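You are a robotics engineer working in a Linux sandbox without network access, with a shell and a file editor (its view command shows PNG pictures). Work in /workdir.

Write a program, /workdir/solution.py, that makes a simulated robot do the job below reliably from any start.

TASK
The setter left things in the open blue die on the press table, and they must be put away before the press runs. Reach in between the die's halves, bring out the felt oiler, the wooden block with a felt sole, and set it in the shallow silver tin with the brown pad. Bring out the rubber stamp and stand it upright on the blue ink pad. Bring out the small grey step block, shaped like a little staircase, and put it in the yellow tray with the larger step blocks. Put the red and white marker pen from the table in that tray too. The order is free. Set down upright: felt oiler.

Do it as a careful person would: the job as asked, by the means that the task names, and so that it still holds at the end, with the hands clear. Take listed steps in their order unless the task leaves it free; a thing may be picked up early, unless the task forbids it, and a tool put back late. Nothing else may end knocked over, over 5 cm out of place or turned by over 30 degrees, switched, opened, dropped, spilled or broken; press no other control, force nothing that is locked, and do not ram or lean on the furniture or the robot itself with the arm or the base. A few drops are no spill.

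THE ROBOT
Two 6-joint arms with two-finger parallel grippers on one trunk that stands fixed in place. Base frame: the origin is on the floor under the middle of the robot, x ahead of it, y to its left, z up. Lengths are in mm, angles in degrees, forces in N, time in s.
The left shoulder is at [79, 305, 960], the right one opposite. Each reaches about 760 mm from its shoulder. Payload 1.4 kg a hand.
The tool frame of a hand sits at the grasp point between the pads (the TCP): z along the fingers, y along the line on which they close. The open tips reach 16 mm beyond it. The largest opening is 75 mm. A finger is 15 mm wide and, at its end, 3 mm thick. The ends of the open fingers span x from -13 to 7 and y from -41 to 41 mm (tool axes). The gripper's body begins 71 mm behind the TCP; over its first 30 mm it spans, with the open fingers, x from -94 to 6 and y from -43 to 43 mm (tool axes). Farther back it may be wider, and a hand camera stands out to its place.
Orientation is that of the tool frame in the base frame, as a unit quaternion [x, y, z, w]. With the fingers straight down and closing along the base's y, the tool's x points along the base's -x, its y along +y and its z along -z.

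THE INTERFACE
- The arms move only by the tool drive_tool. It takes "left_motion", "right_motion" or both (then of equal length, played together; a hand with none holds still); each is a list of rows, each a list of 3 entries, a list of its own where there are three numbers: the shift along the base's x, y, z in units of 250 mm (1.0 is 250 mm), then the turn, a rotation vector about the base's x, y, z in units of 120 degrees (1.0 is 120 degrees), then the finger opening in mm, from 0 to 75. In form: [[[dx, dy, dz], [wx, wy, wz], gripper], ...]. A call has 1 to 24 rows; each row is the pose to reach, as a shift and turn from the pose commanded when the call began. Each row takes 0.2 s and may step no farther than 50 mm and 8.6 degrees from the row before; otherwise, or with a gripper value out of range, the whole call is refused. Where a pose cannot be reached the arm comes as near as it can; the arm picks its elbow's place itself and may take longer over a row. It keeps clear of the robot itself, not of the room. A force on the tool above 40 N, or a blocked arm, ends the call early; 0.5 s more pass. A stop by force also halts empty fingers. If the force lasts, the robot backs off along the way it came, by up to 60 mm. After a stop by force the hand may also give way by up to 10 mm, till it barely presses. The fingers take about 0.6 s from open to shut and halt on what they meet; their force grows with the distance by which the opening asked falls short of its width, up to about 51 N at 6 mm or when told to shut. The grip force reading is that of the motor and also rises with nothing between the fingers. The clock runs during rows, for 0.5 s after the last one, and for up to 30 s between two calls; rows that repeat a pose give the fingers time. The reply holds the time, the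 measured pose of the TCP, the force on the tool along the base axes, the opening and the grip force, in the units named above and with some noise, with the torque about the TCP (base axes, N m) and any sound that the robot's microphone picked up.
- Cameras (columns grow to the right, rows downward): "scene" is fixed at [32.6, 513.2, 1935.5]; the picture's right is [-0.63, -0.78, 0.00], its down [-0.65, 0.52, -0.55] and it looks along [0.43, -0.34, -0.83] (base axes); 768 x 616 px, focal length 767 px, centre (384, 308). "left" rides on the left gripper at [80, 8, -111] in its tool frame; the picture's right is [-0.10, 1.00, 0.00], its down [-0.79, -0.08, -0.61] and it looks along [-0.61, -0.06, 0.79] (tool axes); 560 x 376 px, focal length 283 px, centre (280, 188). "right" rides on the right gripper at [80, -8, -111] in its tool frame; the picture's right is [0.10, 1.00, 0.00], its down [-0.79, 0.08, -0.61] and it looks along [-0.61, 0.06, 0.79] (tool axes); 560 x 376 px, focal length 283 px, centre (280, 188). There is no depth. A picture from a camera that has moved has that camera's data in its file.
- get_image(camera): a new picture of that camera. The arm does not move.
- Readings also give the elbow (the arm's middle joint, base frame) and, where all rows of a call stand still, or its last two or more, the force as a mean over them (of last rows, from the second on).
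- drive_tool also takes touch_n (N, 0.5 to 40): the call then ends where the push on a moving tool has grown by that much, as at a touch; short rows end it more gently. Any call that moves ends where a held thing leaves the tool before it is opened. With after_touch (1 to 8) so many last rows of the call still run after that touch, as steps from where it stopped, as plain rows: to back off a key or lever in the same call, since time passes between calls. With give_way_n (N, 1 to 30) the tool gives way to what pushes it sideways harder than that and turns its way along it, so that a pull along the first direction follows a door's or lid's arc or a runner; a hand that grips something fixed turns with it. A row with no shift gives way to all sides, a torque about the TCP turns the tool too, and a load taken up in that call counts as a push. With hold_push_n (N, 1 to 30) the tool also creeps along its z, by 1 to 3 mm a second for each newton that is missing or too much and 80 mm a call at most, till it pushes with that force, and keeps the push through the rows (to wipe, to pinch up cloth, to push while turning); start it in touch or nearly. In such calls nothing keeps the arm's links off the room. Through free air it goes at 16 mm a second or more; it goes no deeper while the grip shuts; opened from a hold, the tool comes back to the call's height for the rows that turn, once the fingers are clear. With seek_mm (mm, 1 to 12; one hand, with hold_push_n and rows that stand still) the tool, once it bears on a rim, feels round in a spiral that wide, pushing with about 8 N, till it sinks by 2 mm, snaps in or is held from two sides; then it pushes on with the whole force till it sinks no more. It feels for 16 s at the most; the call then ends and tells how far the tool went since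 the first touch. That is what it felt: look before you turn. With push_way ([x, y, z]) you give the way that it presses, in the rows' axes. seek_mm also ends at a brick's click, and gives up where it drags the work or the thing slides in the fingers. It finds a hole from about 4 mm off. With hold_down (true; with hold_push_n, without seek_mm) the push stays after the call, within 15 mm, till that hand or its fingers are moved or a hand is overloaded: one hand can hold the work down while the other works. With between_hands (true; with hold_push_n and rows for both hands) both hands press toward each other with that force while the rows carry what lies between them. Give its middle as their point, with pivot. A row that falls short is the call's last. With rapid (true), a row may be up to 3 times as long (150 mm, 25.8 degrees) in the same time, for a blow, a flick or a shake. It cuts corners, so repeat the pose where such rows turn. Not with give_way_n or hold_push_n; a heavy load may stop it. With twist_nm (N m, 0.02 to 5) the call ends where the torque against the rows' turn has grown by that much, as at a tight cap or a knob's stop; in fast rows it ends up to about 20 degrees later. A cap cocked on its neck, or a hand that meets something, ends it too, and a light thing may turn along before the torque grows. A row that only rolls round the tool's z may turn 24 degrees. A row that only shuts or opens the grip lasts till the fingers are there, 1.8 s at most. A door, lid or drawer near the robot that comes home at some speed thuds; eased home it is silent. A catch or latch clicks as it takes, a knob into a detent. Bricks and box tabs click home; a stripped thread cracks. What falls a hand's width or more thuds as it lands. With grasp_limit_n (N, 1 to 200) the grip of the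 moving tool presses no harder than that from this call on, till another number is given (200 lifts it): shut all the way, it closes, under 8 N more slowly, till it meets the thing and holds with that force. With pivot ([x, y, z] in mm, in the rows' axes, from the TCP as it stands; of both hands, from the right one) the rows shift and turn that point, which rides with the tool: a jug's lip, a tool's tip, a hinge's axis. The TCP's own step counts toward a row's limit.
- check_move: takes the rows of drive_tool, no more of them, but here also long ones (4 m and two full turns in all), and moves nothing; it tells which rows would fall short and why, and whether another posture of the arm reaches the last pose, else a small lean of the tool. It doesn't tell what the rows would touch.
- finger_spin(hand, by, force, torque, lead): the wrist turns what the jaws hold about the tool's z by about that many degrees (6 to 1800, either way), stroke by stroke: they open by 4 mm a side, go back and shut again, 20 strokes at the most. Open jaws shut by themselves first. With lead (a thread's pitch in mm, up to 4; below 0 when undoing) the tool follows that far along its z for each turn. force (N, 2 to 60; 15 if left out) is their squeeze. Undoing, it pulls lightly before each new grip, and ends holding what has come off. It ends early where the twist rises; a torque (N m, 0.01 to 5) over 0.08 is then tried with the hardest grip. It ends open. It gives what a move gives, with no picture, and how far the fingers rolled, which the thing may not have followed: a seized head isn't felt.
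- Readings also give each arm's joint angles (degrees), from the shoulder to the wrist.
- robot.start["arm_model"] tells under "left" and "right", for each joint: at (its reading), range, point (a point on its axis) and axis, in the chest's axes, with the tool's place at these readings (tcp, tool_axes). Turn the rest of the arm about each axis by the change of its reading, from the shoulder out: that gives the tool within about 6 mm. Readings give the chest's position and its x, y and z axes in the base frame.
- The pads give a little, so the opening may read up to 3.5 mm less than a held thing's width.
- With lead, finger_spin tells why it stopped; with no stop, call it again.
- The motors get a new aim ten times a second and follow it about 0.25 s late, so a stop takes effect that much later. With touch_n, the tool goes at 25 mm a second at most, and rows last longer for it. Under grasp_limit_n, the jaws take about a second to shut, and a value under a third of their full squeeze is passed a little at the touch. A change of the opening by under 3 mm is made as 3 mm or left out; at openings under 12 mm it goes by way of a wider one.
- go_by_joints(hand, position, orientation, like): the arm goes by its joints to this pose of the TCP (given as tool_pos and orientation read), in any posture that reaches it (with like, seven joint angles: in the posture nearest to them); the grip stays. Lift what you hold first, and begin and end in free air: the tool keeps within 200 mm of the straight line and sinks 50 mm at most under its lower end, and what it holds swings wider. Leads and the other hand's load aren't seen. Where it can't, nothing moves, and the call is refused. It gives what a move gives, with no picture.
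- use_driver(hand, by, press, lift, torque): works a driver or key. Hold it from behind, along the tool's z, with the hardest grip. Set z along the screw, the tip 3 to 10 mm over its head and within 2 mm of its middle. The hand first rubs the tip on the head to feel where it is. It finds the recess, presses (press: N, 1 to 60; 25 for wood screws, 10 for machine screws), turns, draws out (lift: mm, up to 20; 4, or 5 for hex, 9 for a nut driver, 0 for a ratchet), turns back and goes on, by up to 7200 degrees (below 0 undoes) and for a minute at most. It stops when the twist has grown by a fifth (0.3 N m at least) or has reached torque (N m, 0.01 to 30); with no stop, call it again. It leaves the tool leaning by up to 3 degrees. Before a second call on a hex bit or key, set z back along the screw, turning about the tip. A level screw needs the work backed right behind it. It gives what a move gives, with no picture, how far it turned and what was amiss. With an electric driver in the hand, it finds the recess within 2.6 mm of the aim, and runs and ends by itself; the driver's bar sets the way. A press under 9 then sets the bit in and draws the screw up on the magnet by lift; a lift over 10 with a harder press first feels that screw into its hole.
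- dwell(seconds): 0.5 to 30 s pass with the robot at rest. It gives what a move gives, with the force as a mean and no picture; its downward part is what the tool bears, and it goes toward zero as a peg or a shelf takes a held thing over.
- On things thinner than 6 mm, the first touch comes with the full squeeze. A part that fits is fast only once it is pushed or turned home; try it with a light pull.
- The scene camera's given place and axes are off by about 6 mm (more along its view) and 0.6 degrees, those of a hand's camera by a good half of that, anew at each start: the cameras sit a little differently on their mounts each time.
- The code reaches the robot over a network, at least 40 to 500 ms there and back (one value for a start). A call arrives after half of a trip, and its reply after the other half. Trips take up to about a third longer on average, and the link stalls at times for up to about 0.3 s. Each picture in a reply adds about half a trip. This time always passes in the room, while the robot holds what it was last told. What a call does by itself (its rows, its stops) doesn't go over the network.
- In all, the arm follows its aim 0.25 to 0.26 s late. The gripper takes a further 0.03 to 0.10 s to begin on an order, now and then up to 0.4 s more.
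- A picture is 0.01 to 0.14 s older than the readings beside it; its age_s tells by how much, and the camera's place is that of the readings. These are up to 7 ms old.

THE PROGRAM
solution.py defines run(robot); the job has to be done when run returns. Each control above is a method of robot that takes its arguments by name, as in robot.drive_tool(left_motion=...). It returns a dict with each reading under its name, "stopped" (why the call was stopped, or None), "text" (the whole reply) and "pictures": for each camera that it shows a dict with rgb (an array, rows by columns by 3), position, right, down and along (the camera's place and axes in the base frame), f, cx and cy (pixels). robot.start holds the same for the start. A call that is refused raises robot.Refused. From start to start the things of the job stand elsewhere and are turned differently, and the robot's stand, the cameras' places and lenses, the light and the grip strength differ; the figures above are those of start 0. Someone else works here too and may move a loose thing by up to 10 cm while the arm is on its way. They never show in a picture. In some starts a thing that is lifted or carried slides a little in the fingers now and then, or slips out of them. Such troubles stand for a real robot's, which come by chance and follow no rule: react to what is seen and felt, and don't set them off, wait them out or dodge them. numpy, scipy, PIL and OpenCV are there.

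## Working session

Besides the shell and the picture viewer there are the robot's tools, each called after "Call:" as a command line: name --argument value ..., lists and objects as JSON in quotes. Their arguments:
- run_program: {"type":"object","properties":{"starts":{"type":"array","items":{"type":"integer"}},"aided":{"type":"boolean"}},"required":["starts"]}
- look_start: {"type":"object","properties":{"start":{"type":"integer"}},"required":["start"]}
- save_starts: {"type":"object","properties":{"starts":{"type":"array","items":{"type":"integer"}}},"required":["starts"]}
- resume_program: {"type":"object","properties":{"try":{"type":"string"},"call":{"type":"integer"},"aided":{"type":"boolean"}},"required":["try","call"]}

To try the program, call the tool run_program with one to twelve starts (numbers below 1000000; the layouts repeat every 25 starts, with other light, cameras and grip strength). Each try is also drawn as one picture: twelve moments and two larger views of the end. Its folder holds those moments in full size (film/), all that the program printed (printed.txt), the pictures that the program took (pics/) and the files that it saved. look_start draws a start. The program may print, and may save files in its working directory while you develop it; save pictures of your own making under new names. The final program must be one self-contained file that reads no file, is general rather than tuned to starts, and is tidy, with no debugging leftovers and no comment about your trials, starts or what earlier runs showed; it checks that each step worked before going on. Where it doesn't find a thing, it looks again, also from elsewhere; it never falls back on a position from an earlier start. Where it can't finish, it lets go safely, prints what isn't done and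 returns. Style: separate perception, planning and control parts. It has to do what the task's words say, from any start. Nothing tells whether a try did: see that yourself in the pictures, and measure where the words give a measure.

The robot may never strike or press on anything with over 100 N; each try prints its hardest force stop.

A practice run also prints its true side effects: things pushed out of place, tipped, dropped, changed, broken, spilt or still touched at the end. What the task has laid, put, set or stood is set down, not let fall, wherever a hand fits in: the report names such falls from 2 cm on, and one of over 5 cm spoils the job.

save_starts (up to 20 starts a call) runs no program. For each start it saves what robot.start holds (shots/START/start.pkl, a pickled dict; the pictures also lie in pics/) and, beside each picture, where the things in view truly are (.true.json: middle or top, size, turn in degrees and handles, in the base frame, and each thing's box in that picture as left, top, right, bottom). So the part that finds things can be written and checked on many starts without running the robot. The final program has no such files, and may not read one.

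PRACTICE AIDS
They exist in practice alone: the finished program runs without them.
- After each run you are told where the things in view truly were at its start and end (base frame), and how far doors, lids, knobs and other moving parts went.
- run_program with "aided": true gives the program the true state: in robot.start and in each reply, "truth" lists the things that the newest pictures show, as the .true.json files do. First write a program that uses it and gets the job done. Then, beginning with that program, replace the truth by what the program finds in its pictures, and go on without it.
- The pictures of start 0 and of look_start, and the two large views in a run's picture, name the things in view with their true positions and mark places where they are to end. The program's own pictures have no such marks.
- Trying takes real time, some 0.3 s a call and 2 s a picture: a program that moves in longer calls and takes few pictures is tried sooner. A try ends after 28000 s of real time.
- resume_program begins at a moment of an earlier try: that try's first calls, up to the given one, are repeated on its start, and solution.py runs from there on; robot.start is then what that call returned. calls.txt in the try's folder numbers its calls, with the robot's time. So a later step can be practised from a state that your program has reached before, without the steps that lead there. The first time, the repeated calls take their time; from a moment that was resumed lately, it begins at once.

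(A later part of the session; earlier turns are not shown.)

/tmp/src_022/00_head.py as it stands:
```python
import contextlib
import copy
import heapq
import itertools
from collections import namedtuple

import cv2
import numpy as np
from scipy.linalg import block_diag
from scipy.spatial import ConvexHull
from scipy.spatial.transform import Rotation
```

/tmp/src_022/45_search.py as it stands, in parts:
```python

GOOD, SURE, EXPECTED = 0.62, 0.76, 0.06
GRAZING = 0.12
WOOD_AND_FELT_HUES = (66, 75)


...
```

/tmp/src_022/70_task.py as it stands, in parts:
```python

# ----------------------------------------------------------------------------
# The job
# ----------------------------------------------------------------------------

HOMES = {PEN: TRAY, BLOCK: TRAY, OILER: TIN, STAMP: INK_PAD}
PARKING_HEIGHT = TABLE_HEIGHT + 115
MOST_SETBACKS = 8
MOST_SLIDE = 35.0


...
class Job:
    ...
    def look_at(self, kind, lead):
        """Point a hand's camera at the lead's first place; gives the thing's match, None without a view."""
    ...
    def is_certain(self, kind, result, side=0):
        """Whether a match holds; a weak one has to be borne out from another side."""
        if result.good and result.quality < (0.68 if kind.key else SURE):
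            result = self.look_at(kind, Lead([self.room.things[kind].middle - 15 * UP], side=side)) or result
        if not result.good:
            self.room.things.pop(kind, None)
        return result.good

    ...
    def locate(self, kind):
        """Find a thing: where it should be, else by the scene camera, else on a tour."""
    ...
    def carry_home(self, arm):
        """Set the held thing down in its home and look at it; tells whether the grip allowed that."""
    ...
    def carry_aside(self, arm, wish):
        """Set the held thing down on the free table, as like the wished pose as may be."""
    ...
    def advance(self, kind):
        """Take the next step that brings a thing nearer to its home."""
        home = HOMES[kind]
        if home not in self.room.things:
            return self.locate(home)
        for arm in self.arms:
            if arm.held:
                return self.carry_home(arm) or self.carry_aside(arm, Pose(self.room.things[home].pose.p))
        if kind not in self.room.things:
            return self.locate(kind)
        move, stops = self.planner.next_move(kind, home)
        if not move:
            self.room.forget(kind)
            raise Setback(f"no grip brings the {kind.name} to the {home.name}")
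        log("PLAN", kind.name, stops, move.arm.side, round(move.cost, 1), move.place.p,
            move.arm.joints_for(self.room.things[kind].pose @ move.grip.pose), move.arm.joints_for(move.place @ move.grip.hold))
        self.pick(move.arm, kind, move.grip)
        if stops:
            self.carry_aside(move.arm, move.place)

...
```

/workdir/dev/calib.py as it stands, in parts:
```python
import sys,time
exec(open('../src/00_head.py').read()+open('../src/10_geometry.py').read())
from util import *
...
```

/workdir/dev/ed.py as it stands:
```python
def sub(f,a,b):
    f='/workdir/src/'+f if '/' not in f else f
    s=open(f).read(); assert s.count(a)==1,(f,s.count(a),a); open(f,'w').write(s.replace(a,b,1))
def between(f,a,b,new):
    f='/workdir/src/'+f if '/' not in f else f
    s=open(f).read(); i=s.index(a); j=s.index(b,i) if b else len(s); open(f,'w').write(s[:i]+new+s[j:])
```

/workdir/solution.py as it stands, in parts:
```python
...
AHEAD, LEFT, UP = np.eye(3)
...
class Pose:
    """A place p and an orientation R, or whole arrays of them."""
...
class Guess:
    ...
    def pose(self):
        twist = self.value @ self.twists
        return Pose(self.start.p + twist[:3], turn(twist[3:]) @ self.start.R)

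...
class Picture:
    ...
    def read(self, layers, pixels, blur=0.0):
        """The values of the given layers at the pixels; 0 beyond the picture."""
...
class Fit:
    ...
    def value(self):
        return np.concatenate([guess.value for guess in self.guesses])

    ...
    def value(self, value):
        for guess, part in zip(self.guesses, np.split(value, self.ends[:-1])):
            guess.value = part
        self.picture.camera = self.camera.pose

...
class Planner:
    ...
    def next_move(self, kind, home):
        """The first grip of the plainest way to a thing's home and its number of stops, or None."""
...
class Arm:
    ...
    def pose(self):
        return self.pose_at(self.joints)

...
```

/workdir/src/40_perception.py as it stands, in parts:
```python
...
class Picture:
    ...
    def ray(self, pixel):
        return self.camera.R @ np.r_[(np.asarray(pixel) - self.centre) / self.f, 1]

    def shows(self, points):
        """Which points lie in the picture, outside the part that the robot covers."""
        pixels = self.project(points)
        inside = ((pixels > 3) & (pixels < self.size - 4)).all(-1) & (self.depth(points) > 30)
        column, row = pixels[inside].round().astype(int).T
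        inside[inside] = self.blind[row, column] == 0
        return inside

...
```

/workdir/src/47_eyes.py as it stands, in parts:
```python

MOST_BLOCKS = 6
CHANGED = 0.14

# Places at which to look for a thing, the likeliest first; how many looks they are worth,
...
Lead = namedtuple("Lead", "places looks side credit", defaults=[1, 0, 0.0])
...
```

```bash
cd /workdir/dev; python - <<'E'
from ed import *
sub('00_head.py','import contextlib\n','''"""Clears the die of a press: the oiler goes into its tin, the stamp onto its ink pad, and the
small step block and the marker pen into the tray.

Things are found by laying the outlines of simple models over the pictures. The press serves as
the landmark that corrects the cameras and the soft arms. The die is entered with a level hand,
so a thing that cannot be set down from that grip is first left on the table and taken anew.

The parts, in order: geometry, models, kinematics, perception, planning, control and the job.
"""

import contextlib
''')
sub('45_search.py','''
GOOD, SURE, EXPECTED = 0.62, 0.76, 0.06
GRAZING = 0.12
''','''
# ----------------------------------------------------------------------------
# Perception: finding things in one picture
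# ----------------------------------------------------------------------------

# the qualities from which a match counts and needs no second look; the credit of an expected one
GOOD, SURE, EXPECTED = 0.62, 0.76, 0.06
GRAZING = 0.12
''')
sub('47_eyes.py','''
MOST_BLOCKS = 6
''','''
# ----------------------------------------------------------------------------
# Perception: keeping track of the room from picture to picture
# ----------------------------------------------------------------------------

MOST_BLOCKS = 6
''')
sub('70_task.py','''            result = self.look_at(kind, Lead([self.room.things[kind].middle - 15 * UP], side=side)) or result
''','''            place = self.room.things[kind].middle - 15 * UP
            result = self.look_at(kind, Lead(place[None], side=side)) or result
''')
sub('70_task.py','''        """Take the next step that brings a thing nearer to its home."""
        home = HOMES[kind]
        if home not in self.room.things:
            return self.locate(home)
        for arm in self.arms:
            if arm.held:
                return self.carry_home(arm) or self.carry_aside(arm, Pose(self.room.things[home].pose.p))
        if kind not in self.room.things:
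            return self.locate(kind)
        move, stops = self.planner.next_move(kind, home)
''','''        """Take the next step that brings a thing nearer to its home; what is still held comes first."""
        holder = next((arm for arm in self.arms if arm.held), None)
        home = HOMES[holder.held.shape if holder else kind]
        if home not in self.room.things:
            self.locate(home)
        elif holder:
            if not self.carry_home(holder):
                self.carry_aside(holder, Pose(self.room.things[home].pose.p))
        elif kind not in self.room.things:
            self.locate(kind)
        else:
            self.fetch(kind, home)

    def fetch(self, kind, home):
        """Pick a thing up; if no grip leads straight to its home, leave it on the table for a better one."""
        move, stops = self.planner.next_move(kind, home)
''')
E
cat > strip.py <<'E'
import ast,glob,re
parts=[open(f).read().strip('\n') for f in sorted(glob.glob('/workdir/src/[0-9]*.py'))]
s=parts[0]+'\n\n'+'\n\n\n'.join(parts[1:])+'\n'
tree=ast.parse(s); drop=set()
def isdebug(n):
    if isinstance(n,ast.Expr) and isinstance(n.value,ast.Call) and isinstance(n.value.func,ast.Name): return n.value.func.id in('log','note','trace','record')
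    return isinstance(n,ast.If) and not n.orelse and all(map(isdebug,n.body))
for n in ast.walk(tree):
    if isdebug(n): drop|=set(range(n.lineno,n.end_lineno+1))
s=''.join(l for i,l in enumerate(s.splitlines(True),1) if i not in drop)
tree=ast.parse(s); open('/workdir/solution.py','w').write(s)
defs=[n.name for n in ast.walk(tree) if isinstance(n,(ast.FunctionDef,ast.ClassDef))]+[t.id for n in ast.walk(tree) if isinstance(n,ast.Name) and isinstance(n.ctx,ast.Store) for t in [n]]+[n.attr for n in ast.walk(tree) if isinstance(n,ast.Attribute) and isinstance(n.ctx,ast.Store)]
uses={n.id for n in ast.walk(tree) if isinstance(n,ast.Name) and isinstance(n.ctx,ast.Load)}|{n.attr for n in ast.walk(tree) if isinstance(n,ast.Attribute) and isinstance(n.ctx,ast.Load)}
print('lines',s.count('\n'),'unused',sorted({d for d in defs if d not in uses and not d.startswith('__')}))
for f in ast.walk(tree):
    if isinstance(f,ast.FunctionDef):
        L={n.id for n in ast.walk(f) if isinstance(n,ast.Name) and isinstance(n.ctx,ast.Load)}
        S={n.id for n in ast.walk(f) if isinstance(n,ast.Name) and isinstance(n.ctx,ast.Store)}|{a.arg for a in f.args.args}
        if S-L-{'_','self'}: print('unused in',f.name,S-L-{'_','self'})
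import builtins
known=set(defs)|set(dir(builtins))|{a.arg for n in ast.walk(tree) if isinstance(n,ast.arguments) for a in n.args+n.kwonlyargs+[x for x in(n.vararg,n.kwarg) if x]}|{(a.asname or a.name) for n in ast.walk(tree) if isinstance(n,(ast.Import,ast.ImportFrom)) for a in n.names}|{n.name for n in ast.walk(tree) if isinstance(n,ast.ExceptHandler)}
print('undefined',{n.id for n in ast.walk(tree) if isinstance(n,ast.Name)}-known,'longest',max(map(len,s.splitlines())),'over110',sum(len(l)>110 for l in s.splitlines()))
E
python strip.py; awk 'length>112{print FNR": "length}' ../solution.py | tr '\n' ' '; grep -n "#" ../solution.py | grep -v -- "-----" | cut -c1-150
```

```text
lines 2327 unused ['_', 'ray', 'run']
undefined set() longest 116 over110 12
265: 113 1090: 116 1133: 114 1172: 114 1361: 113 1670: 116 1708: 116 2093: 115 24:# Geometry: poses, convex solids and the bodies made of them (mm, degrees)
291:# Models: the shapes of the press, the loose things and the hand
350:# the edges of the open left gripper that its camera sees
401:# Grips in a thing's frame: where the open tool goes, where it is once the thing has settled
402:# between the fingers, the width there, a cost, and how far the fingers are open.
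521:# Kinematics of one arm
597:# Perception: laying the models' outlines over the pictures
600:# hue, the saturations over which the paint fades in and out, and its width
952:# Perception: finding things in one picture
955:# the qualities from which a match counts and needs no second look; the credit of an expected one
1193:# Perception: keeping track of the room from picture to picture
1199:# Places at which to look for a thing, the likeliest first; how many looks they are worth,
1200:# from which of the sides, and how much a match there is favoured.
1454:# Planning: where to look from, how to grip, where to set down and which way to go
1457:# Places to set a thing down: its poses and their costs; the heights over them from which it is
1458:# lowered, down to which the hand has to be free, and at which it may be let go; the hand's lean.
1771:# Control: driving one arm and its fingers
1963:# The job
1999:    # -- moving about
2025:    # -- looking
2102:    # -- handling
2242:    # -- the steps of the job
```

```bash
cd /workdir/dev; python - <<'E'
from ed import *
between('40_perception.py','    def ray(self, pixel):','    def shows(self','')
E
python strip.py; awk 'length>110{print FNR": "$0}' ../solution.py; cp ../solution.py /tmp/final_a.py; bash mk.sh; rm -rf /tmp/src_023; cp -r ../src /tmp/src_023
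```

```text
lines 2324 unused ['_', 'run']
undefined set() longest 116 over110 12
265:         local = np.float32(self.pose.R.T) @ np.float32(points).T - np.float32(self.pose.p @ self.pose.R)[:, None]
1087:         results.append(Match(outline.quality(picture) - doubt, guess.pose.shifted(-rise * UP), outline.share, rise))
1130:                 trials.append((Fit(picture, Guess(picture.camera), [outline]).coarse(BLURS[1:], 200), guess.pose))
1169:     return result._replace(quality=result.quality + outline.distinctness(picture, np.zeros((1, 3)))[0] / 2 - 0.19)
1358:         outlines = [Outline.of_shape(picture, kind, guess, room.bodies(kind)) for kind, guess in guesses.items()]
1667:                 for option in self.placings(arm, thing.shape, picks.holds, picks.costs, places, picks.widths.max()):
1705:         unseen = np.mean(unseen | [self.room.press.entry(eye, thing.corners + 3 * UP) < 1 for eye in cameras.p], -1)
1712:         """Poses from which a hand's camera sees the point from different sides, best first, as (arm, pose)."""
1721:             hidden = np.mean([np.min([body.entry(spot, eyes) for body in screens], 0) < 1 for spot in spots], 0)
1750:             gone = np.linalg.norm(np.diff(tools.p, axis=1, prepend=tools.p[:, :1]), axis=2).cumsum(1)[..., None]
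2089:             hints = room.press.pose.outward(grid([95], (-100, 0, 100), [DIE_HEIGHT])) if kind in IN_DIE else []
2090:         if any(self.tour(kind, Lead(room.unmistakable(kind, room.places_for(kind, hint, 200)))) for hint in hints):
```

Call:
run_program --starts '[235,236,239,240,242,243,245,246]'

```text
start 235: the program ran to its end; ended at 608 s after 229 calls; force stops 0; side effects: none; picture: runs/023_start235/film.png
truly, at the start (base frame, mm): felt oiler middle [737.0, -120.0, 1133.0], turned -90.0 degrees; oil tin top [442.0, -41.0, 904.0], turned 112.0 degrees; rubber stamp middle [740.0, -220.0, 1149.0], turned -90.0 degrees; ink pad top [446.0, -210.0, 914.0], turned 112.0 degrees; small step block middle [740.0, -330.0, 1127.0], turned -90.0 degrees; parts tray middle [450.0, -450.0, 937.0], turned -90.0 degrees; marker pen middle [572.0, -166.0, 909.0], turned 124.0 degrees; large step block middle [400.0, -488.0, 924.0], turned -91.0 degrees; large step block middle [400.0, -413.0, 924.0], turned -95.0 degrees; large step block middle [480.0, -488.0, 924.0], turned -83.0 degrees; large step block middle [480.0, -413.0, 924.0], turned -81.0 degrees; ink pad middle [412.0, -223.0, 908.0], turned 112.0 degrees; oil pad tin middle [442.0, -41.0, 908.0], turned 112.0 degrees; strap clamp middle [660.0, 400.0, 910.0], turned -86.0 degrees; front heel block middle [662.0, 205.0, 909.0], turned -90.0 degrees; front die strap middle [662.0, 140.0, 928.0], turned -90.0 degrees
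truly, at the end (base frame, mm): felt oiler middle [440.0, -40.0, 935.0], turned -68.0 degrees; oil tin top [442.0, -41.0, 904.0], turned 112.0 degrees; rubber stamp middle [450.0, -204.0, 953.0], turned -68.0 degrees; ink pad top [445.0, -210.0, 914.0], turned 112.0 degrees; small step block middle [446.0, -426.0, 920.0], turned -83.0 degrees; parts tray middle [450.0, -450.0, 937.0], turned -90.0 degrees; marker pen middle [521.0, -457.0, 913.0], turned 90.0 degrees; large step block middle [400.0, -487.0, 924.0], turned -91.0 degrees; large step block middle [400.0, -412.0, 924.0], turned -95.0 degrees; large step block middle [477.0, -487.0, 924.0], turned -79.0 degrees; large step block middle [481.0, -412.0, 924.0], turned -81.0 degrees
truly, parts that move: die lifter pad slides from 0 (shut) to 52 (open) mm: -0 at the start, -0 to -0 on the way, -0 at the end
RESULT small step block True
Setback: the fingers missed the marker pen.
RESULT marker pen True
RESULT felt oiler True
RESULT rubber stamp True
All four things are put away.
cpu 155.236058538 real 998.9868340492249 MB 205

start 236: the program ran to its end; ended at 520 s after 209 calls; force stops 0; side effects: none; picture: runs/023_start236/film.png
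truly, at the start (base frame, mm): felt oiler middle [687.0, 30.0, 1133.0], turned -90.0 degrees; oil tin top [390.0, 100.0, 904.0], turned -90.0 degrees; rubber stamp middle [690.0, -70.0, 1149.0], turned -90.0 degrees; ink pad top [398.0, -78.0, 914.0], turned 79.0 degrees; small step block middle [690.0, -180.0, 1127.0], turned -90.0 degrees; parts tray middle [410.0, -263.0, 937.0], turned -77.0 degrees; marker pen middle [486.0, 100.0, 909.0], turned -83.0 degrees; large step block middle [370.0, -311.0, 924.0], turned -78.0 degrees; oil pad tin middle [390.0, 100.0, 908.0], turned -90.0 degrees; large step block middle [353.0, -238.0, 924.0], turned -82.0 degrees; large step block middle [448.0, -293.0, 924.0], turned -70.0 degrees; clamp nut middle [612.0, 272.0, 946.0], turned -90.0 degrees; large step block middle [431.0, -220.0, 924.0], turned -68.0 degrees; front die strap middle [612.0, 290.0, 928.0], turned -90.0 degrees; front heel block middle [612.0, 355.0, 909.0], turned -90.0 degrees; ink pad middle [362.0, -71.0, 908.0], turned 79.0 degrees
truly, at the end (base frame, mm): felt oiler middle [392.0, 98.0, 935.0], turned -90.0 degrees; oil tin top [390.0, 100.0, 904.0], turned -90.0 degrees; rubber stamp middle [399.0, -76.0, 953.0], turned -99.0 degrees; ink pad top [398.0, -78.0, 914.0], turned 79.0 degrees; small step block middle [406.0, -238.0, 920.0], turned -72.0 degrees; parts tray middle [412.0, -263.0, 937.0], turned -77.0 degrees; marker pen middle [495.0, -247.0, 913.0], turned -77.0 degrees; large step block middle [371.0, -311.0, 924.0], turned -78.0 degrees; large step block middle [354.0, -238.0, 924.0], turned -82.0 degrees; large step block middle [449.0, -292.0, 924.0], turned -70.0 degrees
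truly, parts that move: die lifter pad slides from 0 (shut) to 52 (open) mm: -0 at the start, -0 to -0 on the way, -0 at the end
RESULT small step block True
RESULT marker pen True
RESULT felt oiler True
RESULT rubber stamp True
All four things are put away.
cpu 119.770765339 real 872.7337760925293 MB 206

start 239: the program ran to its end; ended at 476 s after 189 calls; force stops 0; side effects: none; picture: runs/023_start239/film.png
truly, at the start (base frame, mm): felt oiler middle [687.0, 230.0, 1133.0], turned -90.0 degrees; oil tin top [395.0, 303.0, 904.0], turned 28.0 degrees; rubber stamp middle [690.0, 130.0, 1149.0], turned -90.0 degrees; ink pad top [354.0, 130.0, 914.0], turned -90.0 degrees; small step block middle [690.0, 20.0, 1127.0], turned -90.0 degrees; parts tray middle [411.0, -47.0, 937.0], turned -81.0 degrees; marker pen middle [539.0, 197.0, 909.0], turned -88.0 degrees; oil pad tin middle [395.0, 303.0, 908.0], turned 28.0 degrees; ink pad middle [390.0, 130.0, 908.0], turned -90.0 degrees; large step block middle [356.0, -18.0, 924.0], turned -86.0 degrees; large step block middle [435.0, -5.0, 924.0], turned -72.0 degrees; clamp nut middle [612.0, 472.0, 946.0], turned -90.0 degrees; front die strap middle [612.0, 490.0, 928.0], turned -90.0 degrees; large step block middle [368.0, -92.0, 924.0], turned -82.0 degrees; front heel block middle [612.0, 555.0, 909.0], turned -90.0 degrees; large step block middle [447.0, -79.0, 924.0], turned -74.0 degrees
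truly, at the end (base frame, mm): felt oiler middle [398.0, 304.0, 935.0], turned -152.0 degrees; rubber stamp middle [361.0, 124.0, 953.0], turned -89.0 degrees; ink pad top [354.0, 130.0, 914.0], turned -90.0 degrees; small step block middle [403.0, -22.0, 920.0], turned -75.0 degrees; parts tray middle [411.0, -47.0, 937.0], turned -81.0 degrees; marker pen middle [492.0, -43.0, 913.0], turned -95.0 degrees; oil pad tin middle [395.0, 303.0, 908.0], turned 28.0 degrees
truly, parts that move: die lifter pad slides from 0 (shut) to 52 (open) mm: -0 at the start, -0 to -0 on the way, -0 at the end
RESULT small step block True
RESULT marker pen True
RESULT felt oiler True
RESULT rubber stamp True
All four things are put away.
cpu 123.03538786200001 real 821.8010149002075 MB 208

start 240: the program ran to its end; ended at 521 s after 203 calls; force stops 0; side effects: none; picture: runs/023_start240/film.png
truly, at the start (base frame, mm): felt oiler middle [687.0, 130.0, 1133.0], turned -90.0 degrees; oil tin top [406.0, 199.0, 904.0], turned 80.0 degrees; rubber stamp middle [690.0, 30.0, 1149.0], turned -90.0 degrees; ink pad top [408.0, 27.0, 914.0], turned 93.0 degrees; small step block middle [690.0, -80.0, 1127.0], turned -90.0 degrees; parts tray middle [400.0, -200.0, 937.0], turned -90.0 degrees; marker pen middle [508.0, -1.0, 909.0], turned 92.0 degrees; oil pad tin middle [406.0, 199.0, 908.0], turned 80.0 degrees; large step block middle [350.0, -238.0, 924.0], turned -91.0 degrees; ink pad middle [372.0, 25.0, 908.0], turned 93.0 degrees; large step block middle [430.0, -238.0, 924.0], turned -83.0 degrees; clamp nut middle [612.0, 372.0, 946.0], turned -90.0 degrees; front die strap middle [612.0, 390.0, 928.0], turned -90.0 degrees; large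 step block middle [350.0, -163.0, 924.0], turned -95.0 degrees; front heel block middle [612.0, 455.0, 909.0], turned -90.0 degrees; large step block middle [430.0, -163.0, 924.0], turned -81.0 degrees
truly, at the end (base frame, mm): felt oiler middle [404.0, 198.0, 935.0], turned -100.0 degrees; rubber stamp middle [409.0, 25.0, 953.0], turned -90.0 degrees; ink pad top [408.0, 27.0, 914.0], turned 93.0 degrees; small step block middle [393.0, -189.0, 924.0], turned -90.0 degrees; parts tray middle [400.0, -200.0, 937.0], turned -90.0 degrees; marker pen middle [476.0, -204.0, 913.0], turned 90.0 degrees; large step block middle [350.0, -238.0, 924.0], turned -91.0 degrees
truly, parts that move: die lifter pad slides from 0 (shut) to 52 (open) mm: -0 at the start, -0 to -0 on the way, -0 at the end
RESULT small step block True
RESULT marker pen True
RESULT felt oiler True
RESULT rubber stamp True
All four things are put away.
cpu 133.760972848 real 911.9498376846313 MB 206

start 242: the program ran to its end; ended at 490 s after 207 calls; force stops 0; side effects: none; picture: runs/023_start242/film.png
truly, at the start (base frame, mm): felt oiler middle [687.0, 280.0, 1133.0], turned -90.0 degrees; oil tin top [390.0, 350.0, 904.0], turned -90.0 degrees; rubber stamp middle [690.0, 180.0, 1149.0], turned -90.0 degrees; ink pad top [401.0, 170.0, 914.0], turned 103.0 degrees; small step block middle [690.0, 70.0, 1127.0], turned -90.0 degrees; parts tray middle [400.0, -50.0, 937.0], turned -90.0 degrees; marker pen middle [534.0, 241.0, 909.0], turned -127.0 degrees; oil pad tin middle [390.0, 350.0, 908.0], turned -90.0 degrees; ink pad middle [366.0, 162.0, 908.0], turned 103.0 degrees; large step block middle [350.0, -13.0, 924.0], turned -95.0 degrees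; large step block middle [430.0, -13.0, 924.0], turned -81.0 degrees; clamp nut middle [612.0, 522.0, 946.0], turned -90.0 degrees; large step block middle [350.0, -88.0, 924.0], turned -91.0 degrees; front die strap middle [612.0, 540.0, 928.0], turned -90.0 degrees; large step block middle [430.0, -88.0, 924.0], turned -83.0 degrees; spanner middle [620.0, -630.0, 904.0], turned -82.0 degrees
truly, at the end (base frame, mm): felt oiler middle [391.0, 350.0, 935.0], turned -90.0 degrees; rubber stamp middle [405.0, 168.0, 953.0], turned -78.0 degrees; ink pad top [401.0, 170.0, 914.0], turned 103.0 degrees; small step block middle [383.0, -30.0, 921.0], turned -102.0 degrees; parts tray middle [400.0, -50.0, 937.0], turned -90.0 degrees; marker pen middle [491.0, -55.0, 912.0], turned 88.0 degrees; oil pad tin middle [390.0, 350.0, 908.0], turned -90.0 degrees
truly, parts that move: die lifter pad slides from 0 (shut) to 52 (open) mm: -0 at the start, -0 to -0 on the way, -0 at the end
Setback: there is no free way for the left arm.
Setback: the small step block lies otherwise than was planned for.
Setback: there is no free way for the left arm.
RESULT small step block True
RESULT marker pen True
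RESULT felt oiler True
RESULT rubber stamp True
All four things are put away.
cpu 133.539413804 real 858.5344104766846 MB 202

start 243: the program ran to its end; ended at 508 s after 187 calls; force stops 0; side effects: none; picture: runs/023_start243/film.png
truly, at the start (base frame, mm): felt oiler middle [687.0, 180.0, 1133.0], turned -90.0 degrees; oil tin top [404.0, 218.0, 904.0], turned -94.0 degrees; rubber stamp middle [690.0, 80.0, 1149.0], turned -90.0 degrees; ink pad top [354.0, 80.0, 914.0], turned -90.0 degrees; small step block middle [690.0, -30.0, 1127.0], turned -90.0 degrees; parts tray middle [400.0, -150.0, 937.0], turned -90.0 degrees; marker pen middle [512.0, 107.0, 909.0], turned -113.0 degrees; oil pad tin middle [404.0, 218.0, 908.0], turned -94.0 degrees; ink pad middle [390.0, 80.0, 908.0], turned -90.0 degrees; large step block middle [350.0, -188.0, 924.0], turned -91.0 degrees; clamp nut middle [612.0, 422.0, 946.0], turned -90.0 degrees; large step block middle [430.0, -188.0, 924.0], turned -83.0 degrees; front die strap middle [612.0, 440.0, 928.0], turned -90.0 degrees; large step block middle [350.0, -113.0, 924.0], turned -95.0 degrees; front heel block middle [612.0, 505.0, 909.0], turned -90.0 degrees; large step block middle [430.0, -113.0, 924.0], turned -81.0 degrees
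truly, at the end (base frame, mm): felt oiler middle [403.0, 217.0, 935.0], turned -95.0 degrees; oil tin top [404.0, 218.0, 904.0], turned -94.0 degrees; rubber stamp middle [356.0, 78.0, 953.0], turned -91.0 degrees; ink pad top [354.0, 80.0, 914.0], turned -90.0 degrees; small step block middle [392.0, -135.0, 920.0], turned -100.0 degrees; parts tray middle [400.0, -150.0, 937.0], turned -90.0 degrees; marker pen middle [473.0, -157.0, 913.0], turned -90.0 degrees; large step block middle [350.0, -187.0, 924.0], turned -91.0 degrees
truly, parts that move: die lifter pad slides from 0 (shut) to 52 (open) mm: -0 at the start, -0 to -0 on the way, -0 at the end
RESULT small step block True
RESULT marker pen True
RESULT felt oiler True
RESULT rubber stamp True
All four things are put away.
cpu 127.176945852 real 888.826751947403 MB 209

start 245: the program ran to its end; ended at 534 s after 206 calls; force stops 0; side effects: none; picture: runs/023_start245/film.png
truly, at the start (base frame, mm): felt oiler middle [737.0, 380.0, 1133.0], turned -90.0 degrees; oil tin top [440.0, 450.0, 904.0], turned -90.0 degrees; rubber stamp middle [740.0, 280.0, 1149.0], turned -90.0 degrees; ink pad top [398.0, 276.0, 914.0], turned -103.0 degrees; small step block middle [740.0, 170.0, 1127.0], turned -90.0 degrees; parts tray middle [450.0, 50.0, 937.0], turned -90.0 degrees; marker pen middle [568.0, 408.0, 909.0], turned -88.0 degrees; ink pad middle [433.0, 268.0, 908.0], turned -103.0 degrees; oil pad tin middle [440.0, 450.0, 908.0], turned -90.0 degrees; large step block middle [480.0, 87.0, 924.0], turned -81.0 degrees; large step block middle [400.0, 12.0, 924.0], turned -91.0 degrees; large step block middle [480.0, 12.0, 924.0], turned -83.0 degrees; spanner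 middle [670.0, -530.0, 904.0], turned -82.0 degrees
truly, at the end (base frame, mm): felt oiler middle [440.0, 449.0, 935.0], turned -90.0 degrees; oil tin top [440.0, 450.0, 904.0], turned -90.0 degrees; rubber stamp middle [406.0, 276.0, 953.0], turned -104.0 degrees; ink pad top [398.0, 276.0, 914.0], turned -103.0 degrees; small step block middle [445.0, 96.0, 920.0], turned -132.0 degrees; parts tray middle [450.0, 50.0, 937.0], turned -90.0 degrees; marker pen middle [536.0, 52.0, 914.0], turned 90.0 degrees; oil pad tin middle [440.0, 450.0, 908.0], turned -90.0 degrees; ink pad middle [433.0, 268.0, 908.0], turned -103.0 degrees
truly, parts that move: die lifter pad slides from 0 (shut) to 52 (open) mm: -0 at the start, -0 to -0 on the way, -0 at the end
RESULT small step block True
RESULT marker pen True
RESULT felt oiler True
RESULT rubber stamp True
All four things are put away.
cpu 152.94497288000002 real 945.1754159927368 MB 207

start 246: the program ran to its end; ended at 1305 s after 326 calls; force stops 0; side effects: stamp is still touched; small step block was let fall 19 cm into its place; picture: runs/023_start246/film.png
truly, at the start (base frame, mm): felt oiler middle [687.0, 30.0, 1133.0], turned -90.0 degrees; oil tin top [390.0, 100.0, 904.0], turned -90.0 degrees; rubber stamp middle [690.0, -70.0, 1149.0], turned -90.0 degrees; ink pad top [376.0, -74.0, 914.0], turned -138.0 degrees; small step block middle [690.0, -180.0, 1127.0], turned -90.0 degrees; parts tray middle [400.0, -300.0, 937.0], turned -90.0 degrees; marker pen middle [535.0, -3.0, 909.0], turned 85.0 degrees; large step block middle [350.0, -338.0, 924.0], turned -91.0 degrees; large step block middle [350.0, -263.0, 924.0], turned -95.0 degrees; oil pad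 tin middle [390.0, 100.0, 908.0], turned -90.0 degrees; large step block middle [430.0, -338.0, 924.0], turned -83.0 degrees; large step block middle [430.0, -263.0, 924.0], turned -81.0 degrees; clamp nut middle [612.0, 272.0, 946.0], turned -90.0 degrees; front die strap middle [612.0, 290.0, 928.0], turned -90.0 degrees; front heel block middle [612.0, 355.0, 909.0], turned -90.0 degrees; strap clamp middle [610.0, 550.0, 910.0], turned -86.0 degrees
truly, at the end (base frame, mm): felt oiler middle [386.0, 97.0, 935.0], turned -90.0 degrees; rubber stamp middle [381.0, -72.0, 954.0], turned 36.0 degrees; ink pad top [376.0, -74.0, 914.0], turned -138.0 degrees; small step block middle [526.0, -212.0, 917.0], turned -85.0 degrees; parts tray middle [399.0, -300.0, 937.0], turned -90.0 degrees; marker pen middle [475.0, -303.0, 912.0], turned 91.0 degrees; ink pad middle [400.0, -101.0, 908.0], turned -138.0 degrees; oil pad tin middle [390.0, 100.0, 908.0], turned -90.0 degrees; large step block middle [350.0, -263.0, 924.0], turned -95.0 degrees; large step block middle [429.0, -262.0, 924.0], turned -81.0 degrees; large step block middle [350.0, -338.0, 924.0], turned -91.0 degrees; large step block middle [430.0, -337.0, 924.0], turned -83.0 degrees; clamp nut middle [612.0, 272.0, 946.0], turned -90.0 degrees; front die strap middle [612.0, 290.0, 928.0], turned -90.0 degrees
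truly, parts that move: die lifter pad slides from 0 (shut) to 52 (open) mm: -0 at the start, -0 to -0 on the way, -0 at the end
Setback: the small step block slipped out of the fingers.
Setback: the small step block slipped out of the fingers.
Setback: no grip brings the small step block to the yellow tray.
Setback: no grip brings the small step block to the yellow tray.
Setback: no grip brings the small step block to the yellow tray.
Setback: no grip brings the small step block to the yellow tray.
Setback: no grip brings the small step block to the yellow tray.
Setback: no grip brings the small step block to the yellow tray.
RESULT small step block False
RESULT marker pen True
RESULT felt oiler True
 ~~~~~~~~~~~~^^^^^^
  File "solution.py", line 2296, in put_away
    self.advance(kind)
    ~~~~~~~~~~~~^^^^^^
  File "solution.py", line 2270, in advance
    if not self.carry_home(holder):
           ~~~~~~~~~~~~~~~^^^^^^^^
  File "solution.py", line 2220, in carry_home
    if not self.put_down(arm, lambda: self.planner.goals(kind, home), look):
           ~~~~~~~~~~~~~^^^^^^^^^^^^^^^^^^^^^^^^^^^^^^^^^^^^^^^^^^^^^^^^^^^
  File "solution.py", line 2193, in put_down
    if self.descend(arm, tool, places.hover) < max(places.drop, allowance):
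       ~~~~~~~~~~~~^^^^^^^^^^^^^^^^^^^^^^^^^
  File "solution.py", line 2175, in descend
    arm.ease_off()
    ~~~~~~~~~~~~^^
  File "solution.py", line 1926, in ease_off
    self._drive(shares * -self.lag[0], shares * -self.lag[1])
    ~~~~~~~~~~~^^^^^^^^^^^^^^^^^^^^^^^^^^^^^^^^^^^^^^^^^^^^^^
  File "solution.py", line 1876, in _drive
    reply = self.robot.drive_tool(**{f"{self.side}_motion": rows}, **options)
  File "solution.py", line 2379, in call
    reply = getattr(s.r, name)(**kw); _S["n"] += 1
    return self._answer()
           ~~~~~~~~~~~~^^
    nap()
    ~~~^^
       ~~~~~~~~~~~~~^^^^^^^^^^^^^^^^^^^^
  File "solution.py", line 2386, in _alarm
    def _alarm(*a): raise _Late()
                    ^^^^^^^^^^^^^
<run_path>._Late

cpu 749.0628874590001 real 2700.062511444092 MB 202
```

```bash
cd /workdir; sed -n '1,/RESULT small/p' runs/023_start246/log.txt | grep -v -E "settled|see (felt|rubber|oil|ink|marker)|large" | cut -c1-200 | sed -n '12,150p'
```

```text
[9 46s]     d r 17 [ 378.  -461.5 1093.6] 32 F [-2.4  0.6 -1.9] gap 75.0 
[10 50s]     d r 17 [ 562.2 -203.9 1188.7] 60 F [-3.5 -0.8 -2.3] gap 75.0 
[11 50s]   register 0.71 217 [-0.2 -0.9  0.3  0.4 -1.3 -0.6 -5.1 -4.9 -0.7]
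[11 50s]   miss small step block 0.0 0.0
[11 50s]   see small step block 0.69 1.0
[11 50s]   view right True err [-0.2 -0.9  0.3  0.5 -1.3 -0.6 -5.1 -5.  -0.7] [('oiler', [687.0, 37.0, 1133.0]), ('stamp', [685.0, -70.0, 1149.0]), ('block', [679.0, -184.0, 1127.0])]
[12 67s]     d r 10 [ 556.4 -290.5 1187. ] 65 F [-4.2  1.6 -4.5] gap 75.0 
[13 67s]   register 0.57 235 [-0.1 -0.  -0.  -0.2 -0.1  0.   0.5  0.   0. ]
[13 67s]   see small step block 0.63 0.98
[13 67s]   view right True err [-0.1 -1.   0.3  0.2 -1.1 -0.6 -4.  -5.6 -0.8] [('oiler', [680.0, 30.0, 1133.0]), ('stamp', [690.0, -61.0, 1149.0]), ('block', [683.0, -181.0, 1127.0])]
[13 67s] PLAN small step block 0 right 41.1 [ 371.2 -279.8  920.8] [ 12.1  27.5  76.8 -11.4  96.    0.3] [ 2.7 18.2 93.3 61.5 90.4  3.5]
[14 74s]     d r 12 [ 561.1 -203.7 1185.9] 60 F [5.5 1.7 3.7] gap 70.0 
[16 74s]   register 0.73 271 [ 0.   0.   0.3  0.  -0.  -0.1  0.  -0.2 -0.4]
[16 74s]   see small step block 0.7 1.0
[16 74s]   view right True err [-0.1 -1.   0.6  0.3 -1.2 -0.6 -4.  -5.9 -1.2] [('oiler', [689.0, 37.0, 1133.0]), ('stamp', [685.0, -70.0, 1149.0]), ('block', [680.0, -184.0, 1127.0])]
[17 77s]     d r 8 [ 614.1 -194.8 1164.9] 77 F [3.5 0.3 2.8] gap 70.0 
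[18 77s]   register 0.74 289 [ 0.  -0.2  0.8 -0.6  0.1 -0.1 -0.3  0.   0.4]
[18 77s]   see small step block 0.81 1.0
[18 77s]   view right True err [-0.1 -1.5  1.9 -0.7 -1.  -0.7 -4.6 -5.8 -0.6] [('oiler', [682.0, 32.0, 1133.0]), ('stamp', [684.0, -71.0, 1149.0]), ('block', [680.0, -184.0, 1127.0])]
[19 80s]     d r 6 [ 634.5 -193.9 1162.8] 82 F [-0.1  0.3  1.2] gap 70.0 
[20 81s]     d r 4 [ 640.9 -192.8 1149.7] 82 F [-4.1 -1.4 -0.9] gap 70.0 
[21 83s]     d r 6 [ 674.1 -194.8 1130.8] 86 F [-6.6 -0.4 -1.8] gap 70.0 
[22 84s]     d r 4 [ 675.1 -192.8 1136.1] 87 F [-2.3 -1.5  1. ] gap 70.0 
[23 86s]     d r 4 [ 675.2 -192.8 1134.7] 88 F [ 1.1 -0.2  1.6] gap 70.0 
[23 86s]   grip small step block tool [ 675.2 -192.8 1134.7] true None force [ 1.1 -0.2  1.6]
[24 87s]     d r 3 [ 674.9 -192.6 1133.9] 87 F [-0.5  0.9  1.5] gap 33.7 
[24 87s]   gap 33.7 34
[25 89s]     d r 6 [ 674.4 -191.9 1134.6] 88 F [ 5.4  1.2 -0.9] gap 33.7 
[26 91s]     d r 5 [ 670.9 -193.  1135.4] 87 F [ 6.9  1.2 -1.6] gap 33.7 
[27 92s]     d r 5 [ 666.5 -193.2 1135.9] 86 F [-0.1 -1.  -3.7] gap 33.7 
[28 94s]     d r 5 [ 663.8 -193.  1137.3] 84 F [-0.5 -0.8 -5.5] gap 33.7 
[29 96s]     d r 5 [ 661.2 -192.5 1139.3] 83 F [-0.5 -0.1 -5. ] gap 33.7 
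[30 97s]     d r 5 [ 659.3 -193.  1150.8] 83 F [ 0.2 -1.4 -5.1] gap 33.7 
[31 99s]     d r 7 [ 611.4 -197.1 1204.6] 83 F [ 0.4 -0.6 -1. ] gap 0.0 
[31 99s]   ! stopped in row 6 (right hand): the held thing left the tool; the commanded pose is now the measured one None []
[32 99s] SETBACK the small step block slipped out of the fingers
[33 102s]     d r 3 [ 611.8 -198.4 1202.8] 83 F [-1.6 -1.  -1.7] gap 30.0 
[34 103s]     d r 3 [ 611.8 -198.4 1202.8] 83 F [-1.6 -1.1 -0.9] gap 75.0 
[35 108s]     d r 19 [ 432.2 -506.2 1091.2] 48 F [ 1.9 -0.6  1.8] gap 75.0 
[36 112s]     d r 19 [ 103.6 -548.  1016.1] 5 F [ 1.3 -3.2  1.5] gap 75.0 
[37 112s]   see yellow tray 0.97 1.0
[38 112s]   spot [ 616.6 -194.3 1108.3] 0.69
[39 119s]     d r 16 [ 352.4 -453.3 1098. ] 29 F [-2.7 -0.7 -2.3] gap 75.0 
[40 123s]     d r 16 [ 524.  -210.9 1191.1] 55 F [-4.7 -1.9 -4.2] gap 75.0 
[41 123s]   register 0.69 243 [-0.1 -0.1  0.  -0.2 -0.1  0.2  0.1  0.5  1. ]
[41 123s]   miss small step block 0.0 0.0
[41 123s]   see small step block 0.88 1.0
[41 123s]   view right True err [-0.2 -1.6  2.1 -0.9 -1.2 -0.6 -4.3 -5.2  1.6] [('oiler', [688.0, 33.0, 1133.0]), ('stamp', [687.0, -69.0, 1149.0]), ('block', [624.0, -182.0, 1125.0])]
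[41 123s] PLAN small step block 0 right 33.0 [ 373.4 -279.5  920.8] [ 12.5  14.3  98.9 -23.2  93.6   0. ] [ 2.8 16.  96.7 57.3 90.6  3.2]
[42 134s]     d r 5 [ 503.9 -207.1 1181.5] 63 F [ 3.9 -0.5  1.8] gap 70.0 
[43 134s]   register 0.72 235 [ 0.   0.3 -0.5  0.1 -0.  -0.1 -0.7 -0.1  0.6]
[43 134s]   see small step block 0.76 1.0
[43 134s]   view right True err [-0.1 -1.1  1.4 -0.7 -1.2 -0.8 -5.3 -5.3  2.5] [('oiler', [691.0, 37.0, 1133.0]), ('stamp', [688.0, -69.0, 1149.0]), ('block', [625.0, -181.0, 1125.0])]
[44 137s]     d r 7 [ 558.8 -198.5 1161.3] 79 F [3.  0.4 2.3] gap 70.0 
[46 137s]   register 0.71 298 [ 0.2 -0.   0.3 -0.3  0.1  0.  -0.   0.3 -0.3]
[46 137s]   see small step block 0.65 1.0
[46 137s]   view right True err [ 0.  -1.3  1.9 -0.8 -1.1 -0.8 -6.3 -5.1  3.1] [('oiler', [683.0, 32.0, 1133.0]), ('stamp', [682.0, -72.0, 1149.0]), ('block', [620.0, -184.0, 1125.0])]
[47 141s]     d r 6 [ 579.  -198.1 1156.4] 85 F [-0.5 -0.3  1.6] gap 70.0 
[48 142s]     d r 4 [ 582.4 -196.4 1148.5] 84 F [ 0.  -0.6  1.5] gap 70.0 
[49 144s]     d r 6 [ 614.  -189.5 1129. ] 89 F [-0.6  0.9  1.6] gap 70.0 
[50 145s]     d r 4 [ 615.1 -192.1 1132.3] 90 F [-0.7  0.3  0.8] gap 70.0 
[50 145s]   grip small step block tool [ 615.1 -192.1 1132.3] true None force [-0.7  0.3  0.8]
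[51 147s]     d r 3 [ 615.2 -192.4 1132.3] 90 F [0.  0.  1.9] gap 33.7 
[51 147s]   gap 33.7 34
[52 149s]     d r 6 [ 614.3 -191.7 1133.3] 91 F [ 6.   1.5 -0.2] gap 33.7 
[53 150s]     d r 5 [ 611.1 -192.5 1133.8] 90 F [ 1.8  1.2 -2.9] gap 33.7 
[54 152s]     d r 5 [ 605.9 -193.9 1134.4] 88 F [ 0.9  0.5 -3.8] gap 33.7 
[55 154s]     d r 5 [ 603.  -193.7 1135.7] 87 F [ 0.2  0.  -5.9] gap 33.7 
[56 155s]     d r 5 [ 601.  -194.2 1140.7] 86 F [ 0.6 -0.1 -4.9] gap 33.7 
[57 157s]     d r 5 [ 599.  -194.7 1151.3] 86 F [-1.  -0.6 -5.6] gap 33.7 
[58 159s]     d r 7 [ 553.9 -198.1 1167.1] 80 F [ 1.7  0.5 -3.6] gap 33.7 
[58 159s]   placing 10 25.0 [ 373.4 -279.5  920.8] 0 [ 2.8 16.4 96.7 56.7 90.7  3.3]
[59 165s]     d r 15 [ 526.7 -228.7 1131.1] 64 F [-0.2 -0.1 -0.2] gap 0.0 
[59 165s]   ! stopped in row 8 (right hand): the held thing left the tool; the commanded pose is now the measured one None []
[60 165s] SETBACK the small step block slipped out of the fingers
[61 168s]     d r 3 [ 526.7 -228.4 1131.1] 64 F [ 0.5 -0.8 -0.1] gap 30.0 
[62 169s]     d r 3 [ 526.7 -228.4 1131.1] 64 F [0.4 0.5 0.2] gap 75.0 
[63 173s]     d r 17 [ 389.  -503.9 1048.5] 38 F [ 3.3 -0.3  0.4] gap 75.0 
[64 178s]     d r 17 [ 102.9 -549.9 1014.8] 5 F [ 2.1 -2.2  0.7] gap 75.0 
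[65 178s]   see yellow tray 0.97 1.0
[66 178s]   spot [ 655.2 -225.2 1110. ] 0.25
[66 178s]   spot [ 536.7 -242.4  900. ] 0.17
[67 184s]     d r 16 [ 372.6 -501.9 1106.4] 31 F [-3.2  0.6 -3.8] gap 75.0 
[68 188s]     d r 16 [ 504.7 -244.7 1211.9] 55 F [2.6 0.2 4.5] gap 75.0 
[69 188s]   register 0.71 242 [-0.3  0.  -0.1 -0.1 -0.1  0.1 -0.2  0.  -0.1]
[69 188s]   miss small step block 0.0 0.0
[69 188s]   see small step block 0.74 1.0
[69 188s]   view right True err [-0.3 -1.2  1.8 -0.9 -1.4 -0.5 -6.7 -5.   2.8] [('oiler', [687.0, 34.0, 1133.0]), ('stamp', [685.0, -70.0, 1149.0]), ('block', [634.0, -277.0, 1116.0])]
[70 208s]     d r 10 [ 548.4 -324.1 1180.4] 60 F [0.1 0.6 2.8] gap 75.0 
[71 208s]   register 0.61 240 [ 0.   0.  -0.  -0.  -0.1  0.   0.1 -0.1  0. ]
[71 208s]   miss small step block 0.46 1.0
[71 208s]   see small step block 0.68 1.0
[71 208s]   view right True err [-0.3 -1.2  1.8 -1.  -1.4 -0.6 -6.5 -4.9  2.5] [('oiler', [680.0, 31.0, 1133.0]), ('stamp', [692.0, -60.0, 1149.0]), ('block', [672.0, -233.0, 1126.0])]
[71 208s] SETBACK no grip brings the small step block to the yellow tray
[72 242s]     d r 17 [ 371.3 -550.5 1084.1] 34 F [ 1.3 -0.3  0.7] gap 75.0 
[73 246s]     d r 17 [ 107.4 -550.4 1011.8] 5 F [ 0.5 -2.1  0.8] gap 75.0 
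[74 246s]   see yellow tray 0.97 1.0
[75 246s]   spot [ 667.2 -225.2 1110. ] 0.27
[75 246s]   spot [ 536.7 -242.4  900. ] 0.16
[76 253s]     d r 16 [ 363.2 -498.1 1106.8] 31 F [-2.1  0.4 -3.6] gap 75.0 
[77 257s]     d r 16 [ 482.3 -248.8 1219.3] 55 F [1.1 0.1 2.2] gap 75.0 
[78 257s]   register 0.68 246 [ 0.  -0.1 -0.  -0.   0.  -0.1  0.2 -0.2 -0.2]
[78 257s]   miss small step block 0.0 0.0
[78 257s]   see small step block 0.73 1.0
[78 257s]   view right True err [-0.3 -1.3  1.8 -1.  -1.4 -0.6 -6.3 -5.2  2.1] [('oiler', [686.0, 33.0, 1133.0]), ('stamp', [686.0, -70.0, 1149.0]), ('block', [638.0, -277.0, 1116.0])]
[79 276s]     d r 10 [ 529.1 -343.2 1187.4] 60 F [-4.5  2.7 -3.7] gap 75.0 
[80 276s]   register 0.64 245 [-0.1 -0.   0.   0.1 -0.1  0.1 -0.   0.   0.2]
[80 276s]   miss small step block 0.36 1.0
[80 276s]   see small step block 0.53 1.0
[80 276s]   view right True err [-0.3 -1.3  1.8 -1.  -1.4 -0.6 -6.3 -5.3  2.4] [('oiler', [681.0, 32.0, 1133.0]), ('stamp', [693.0, -59.0, 1149.0])]
[81 310s]     d r 17 [ 357.6 -548.1 1086.3] 34 F [ 1.5 -1.4 -0.3] gap 75.0 
[82 314s]     d r 17 [ 109.  -549.1 1012.4] 5 F [ 1.3 -2.4  1. ] gap 75.0 
[83 319s]     d l 23 [376.9 311.1 966. ] 9 F [-2.6  0.4 -0.1] gap 75.0 
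[84 325s]     d l 23 [ 486.5 -135.6 1008.4] 50 F [-2.9  3.2  0.1] gap 75.0 
[85 325s]   register 0.85 158 [-0.6 -0.2  0.9  0.4 -0.4 -0.1 -6.6  8.5 -0.9]
[85 325s]   see yellow tray 1.01 0.74
[85 325s]   miss small step block 0.0 0.0
[85 325s]   see small step block 0.66 0.83
[85 325s]   view left True err [-0.4 -0.   0.6  0.3 -0.3  0.7 -4.8  4.8 -0.6] [('tray', [397.0, -283.0, 938.0]), ('block', [521.0, -211.0, 917.0])]
[86 347s]     d l 11 [ 410.3 -136.1 1019.9] 45 F [ 3.6 -4.4  2.3] gap 75.0 
[87 347s]   register 0.75 282 [-0.   0.4 -0.5 -0.1 -0.1  0.2 -1.6 -4.   0.6]
[87 347s]   see yellow tray 0.94 0.65
[87 347s]   see small step block 0.78 0.7
[87 347s]   view left True err [-0.4  0.4  0.1  0.1 -0.3  0.9 -6.4  0.5 -0. ] [('tray', [404.0, -306.0, 938.0]), ('pad', [398.0, -104.0, 907.0]), ('pen', [531.0, -6.0, 910.0]), ('stamp', [689.0, -75.0
[87 347s] SETBACK no grip brings the small step block to the yellow tray
[88 360s]     d l 22 [361.3 286.5 971.5] 18 F [ 2.9 -1.8  1.5] gap 75.0 
[89 365s]     d l 22 [ 100.2  545.7 1019.7] 5 F [ 0.7 -2.7 -2.1] gap 75.0 
[90 365s]   see yellow tray 0.95 1.0
[91 365s]   spot [ 667.2 -225.2 1110. ] 0.25
[91 365s]   spot [ 536.7 -230.4  900. ] 0.16
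[92 371s]     d r 16 [ 362.3 -499.3 1109.6] 32 F [-3.4  1.3 -3. ] gap 75.0 
[93 375s]     d r 16 [ 481.7 -249.1 1221.5] 55 F [ 0.8 -1.   0.3] gap 75.0 
[94 375s]   register 0.68 249 [ 0.  -0.   0.  -0.   0.  -0.1  0.1  0.  -0.1]
[94 375s]   miss small step block 0.0 0.0
[94 375s]   see small step block 0.71 1.0
[94 375s]   view right True err [-0.3 -1.3  1.8 -1.  -1.4 -0.7 -6.1 -5.5  2.1] [('oiler', [687.0, 33.0, 1133.0]), ('stamp', [686.0, -70.0, 1149.0]), ('block', [637.0, -276.0, 1116.0])]
[95 394s]     d r 10 [ 554.5 -326.6 1178.9] 60 F [-4.9  2.2 -3.9] gap 75.0 
[96 394s]   register 0.63 243 [ 0.   0.1  0.   0.  -0.1  0.   0.  -0.  -0.1]
[96 394s]   miss small step block 0.44 1.0
```

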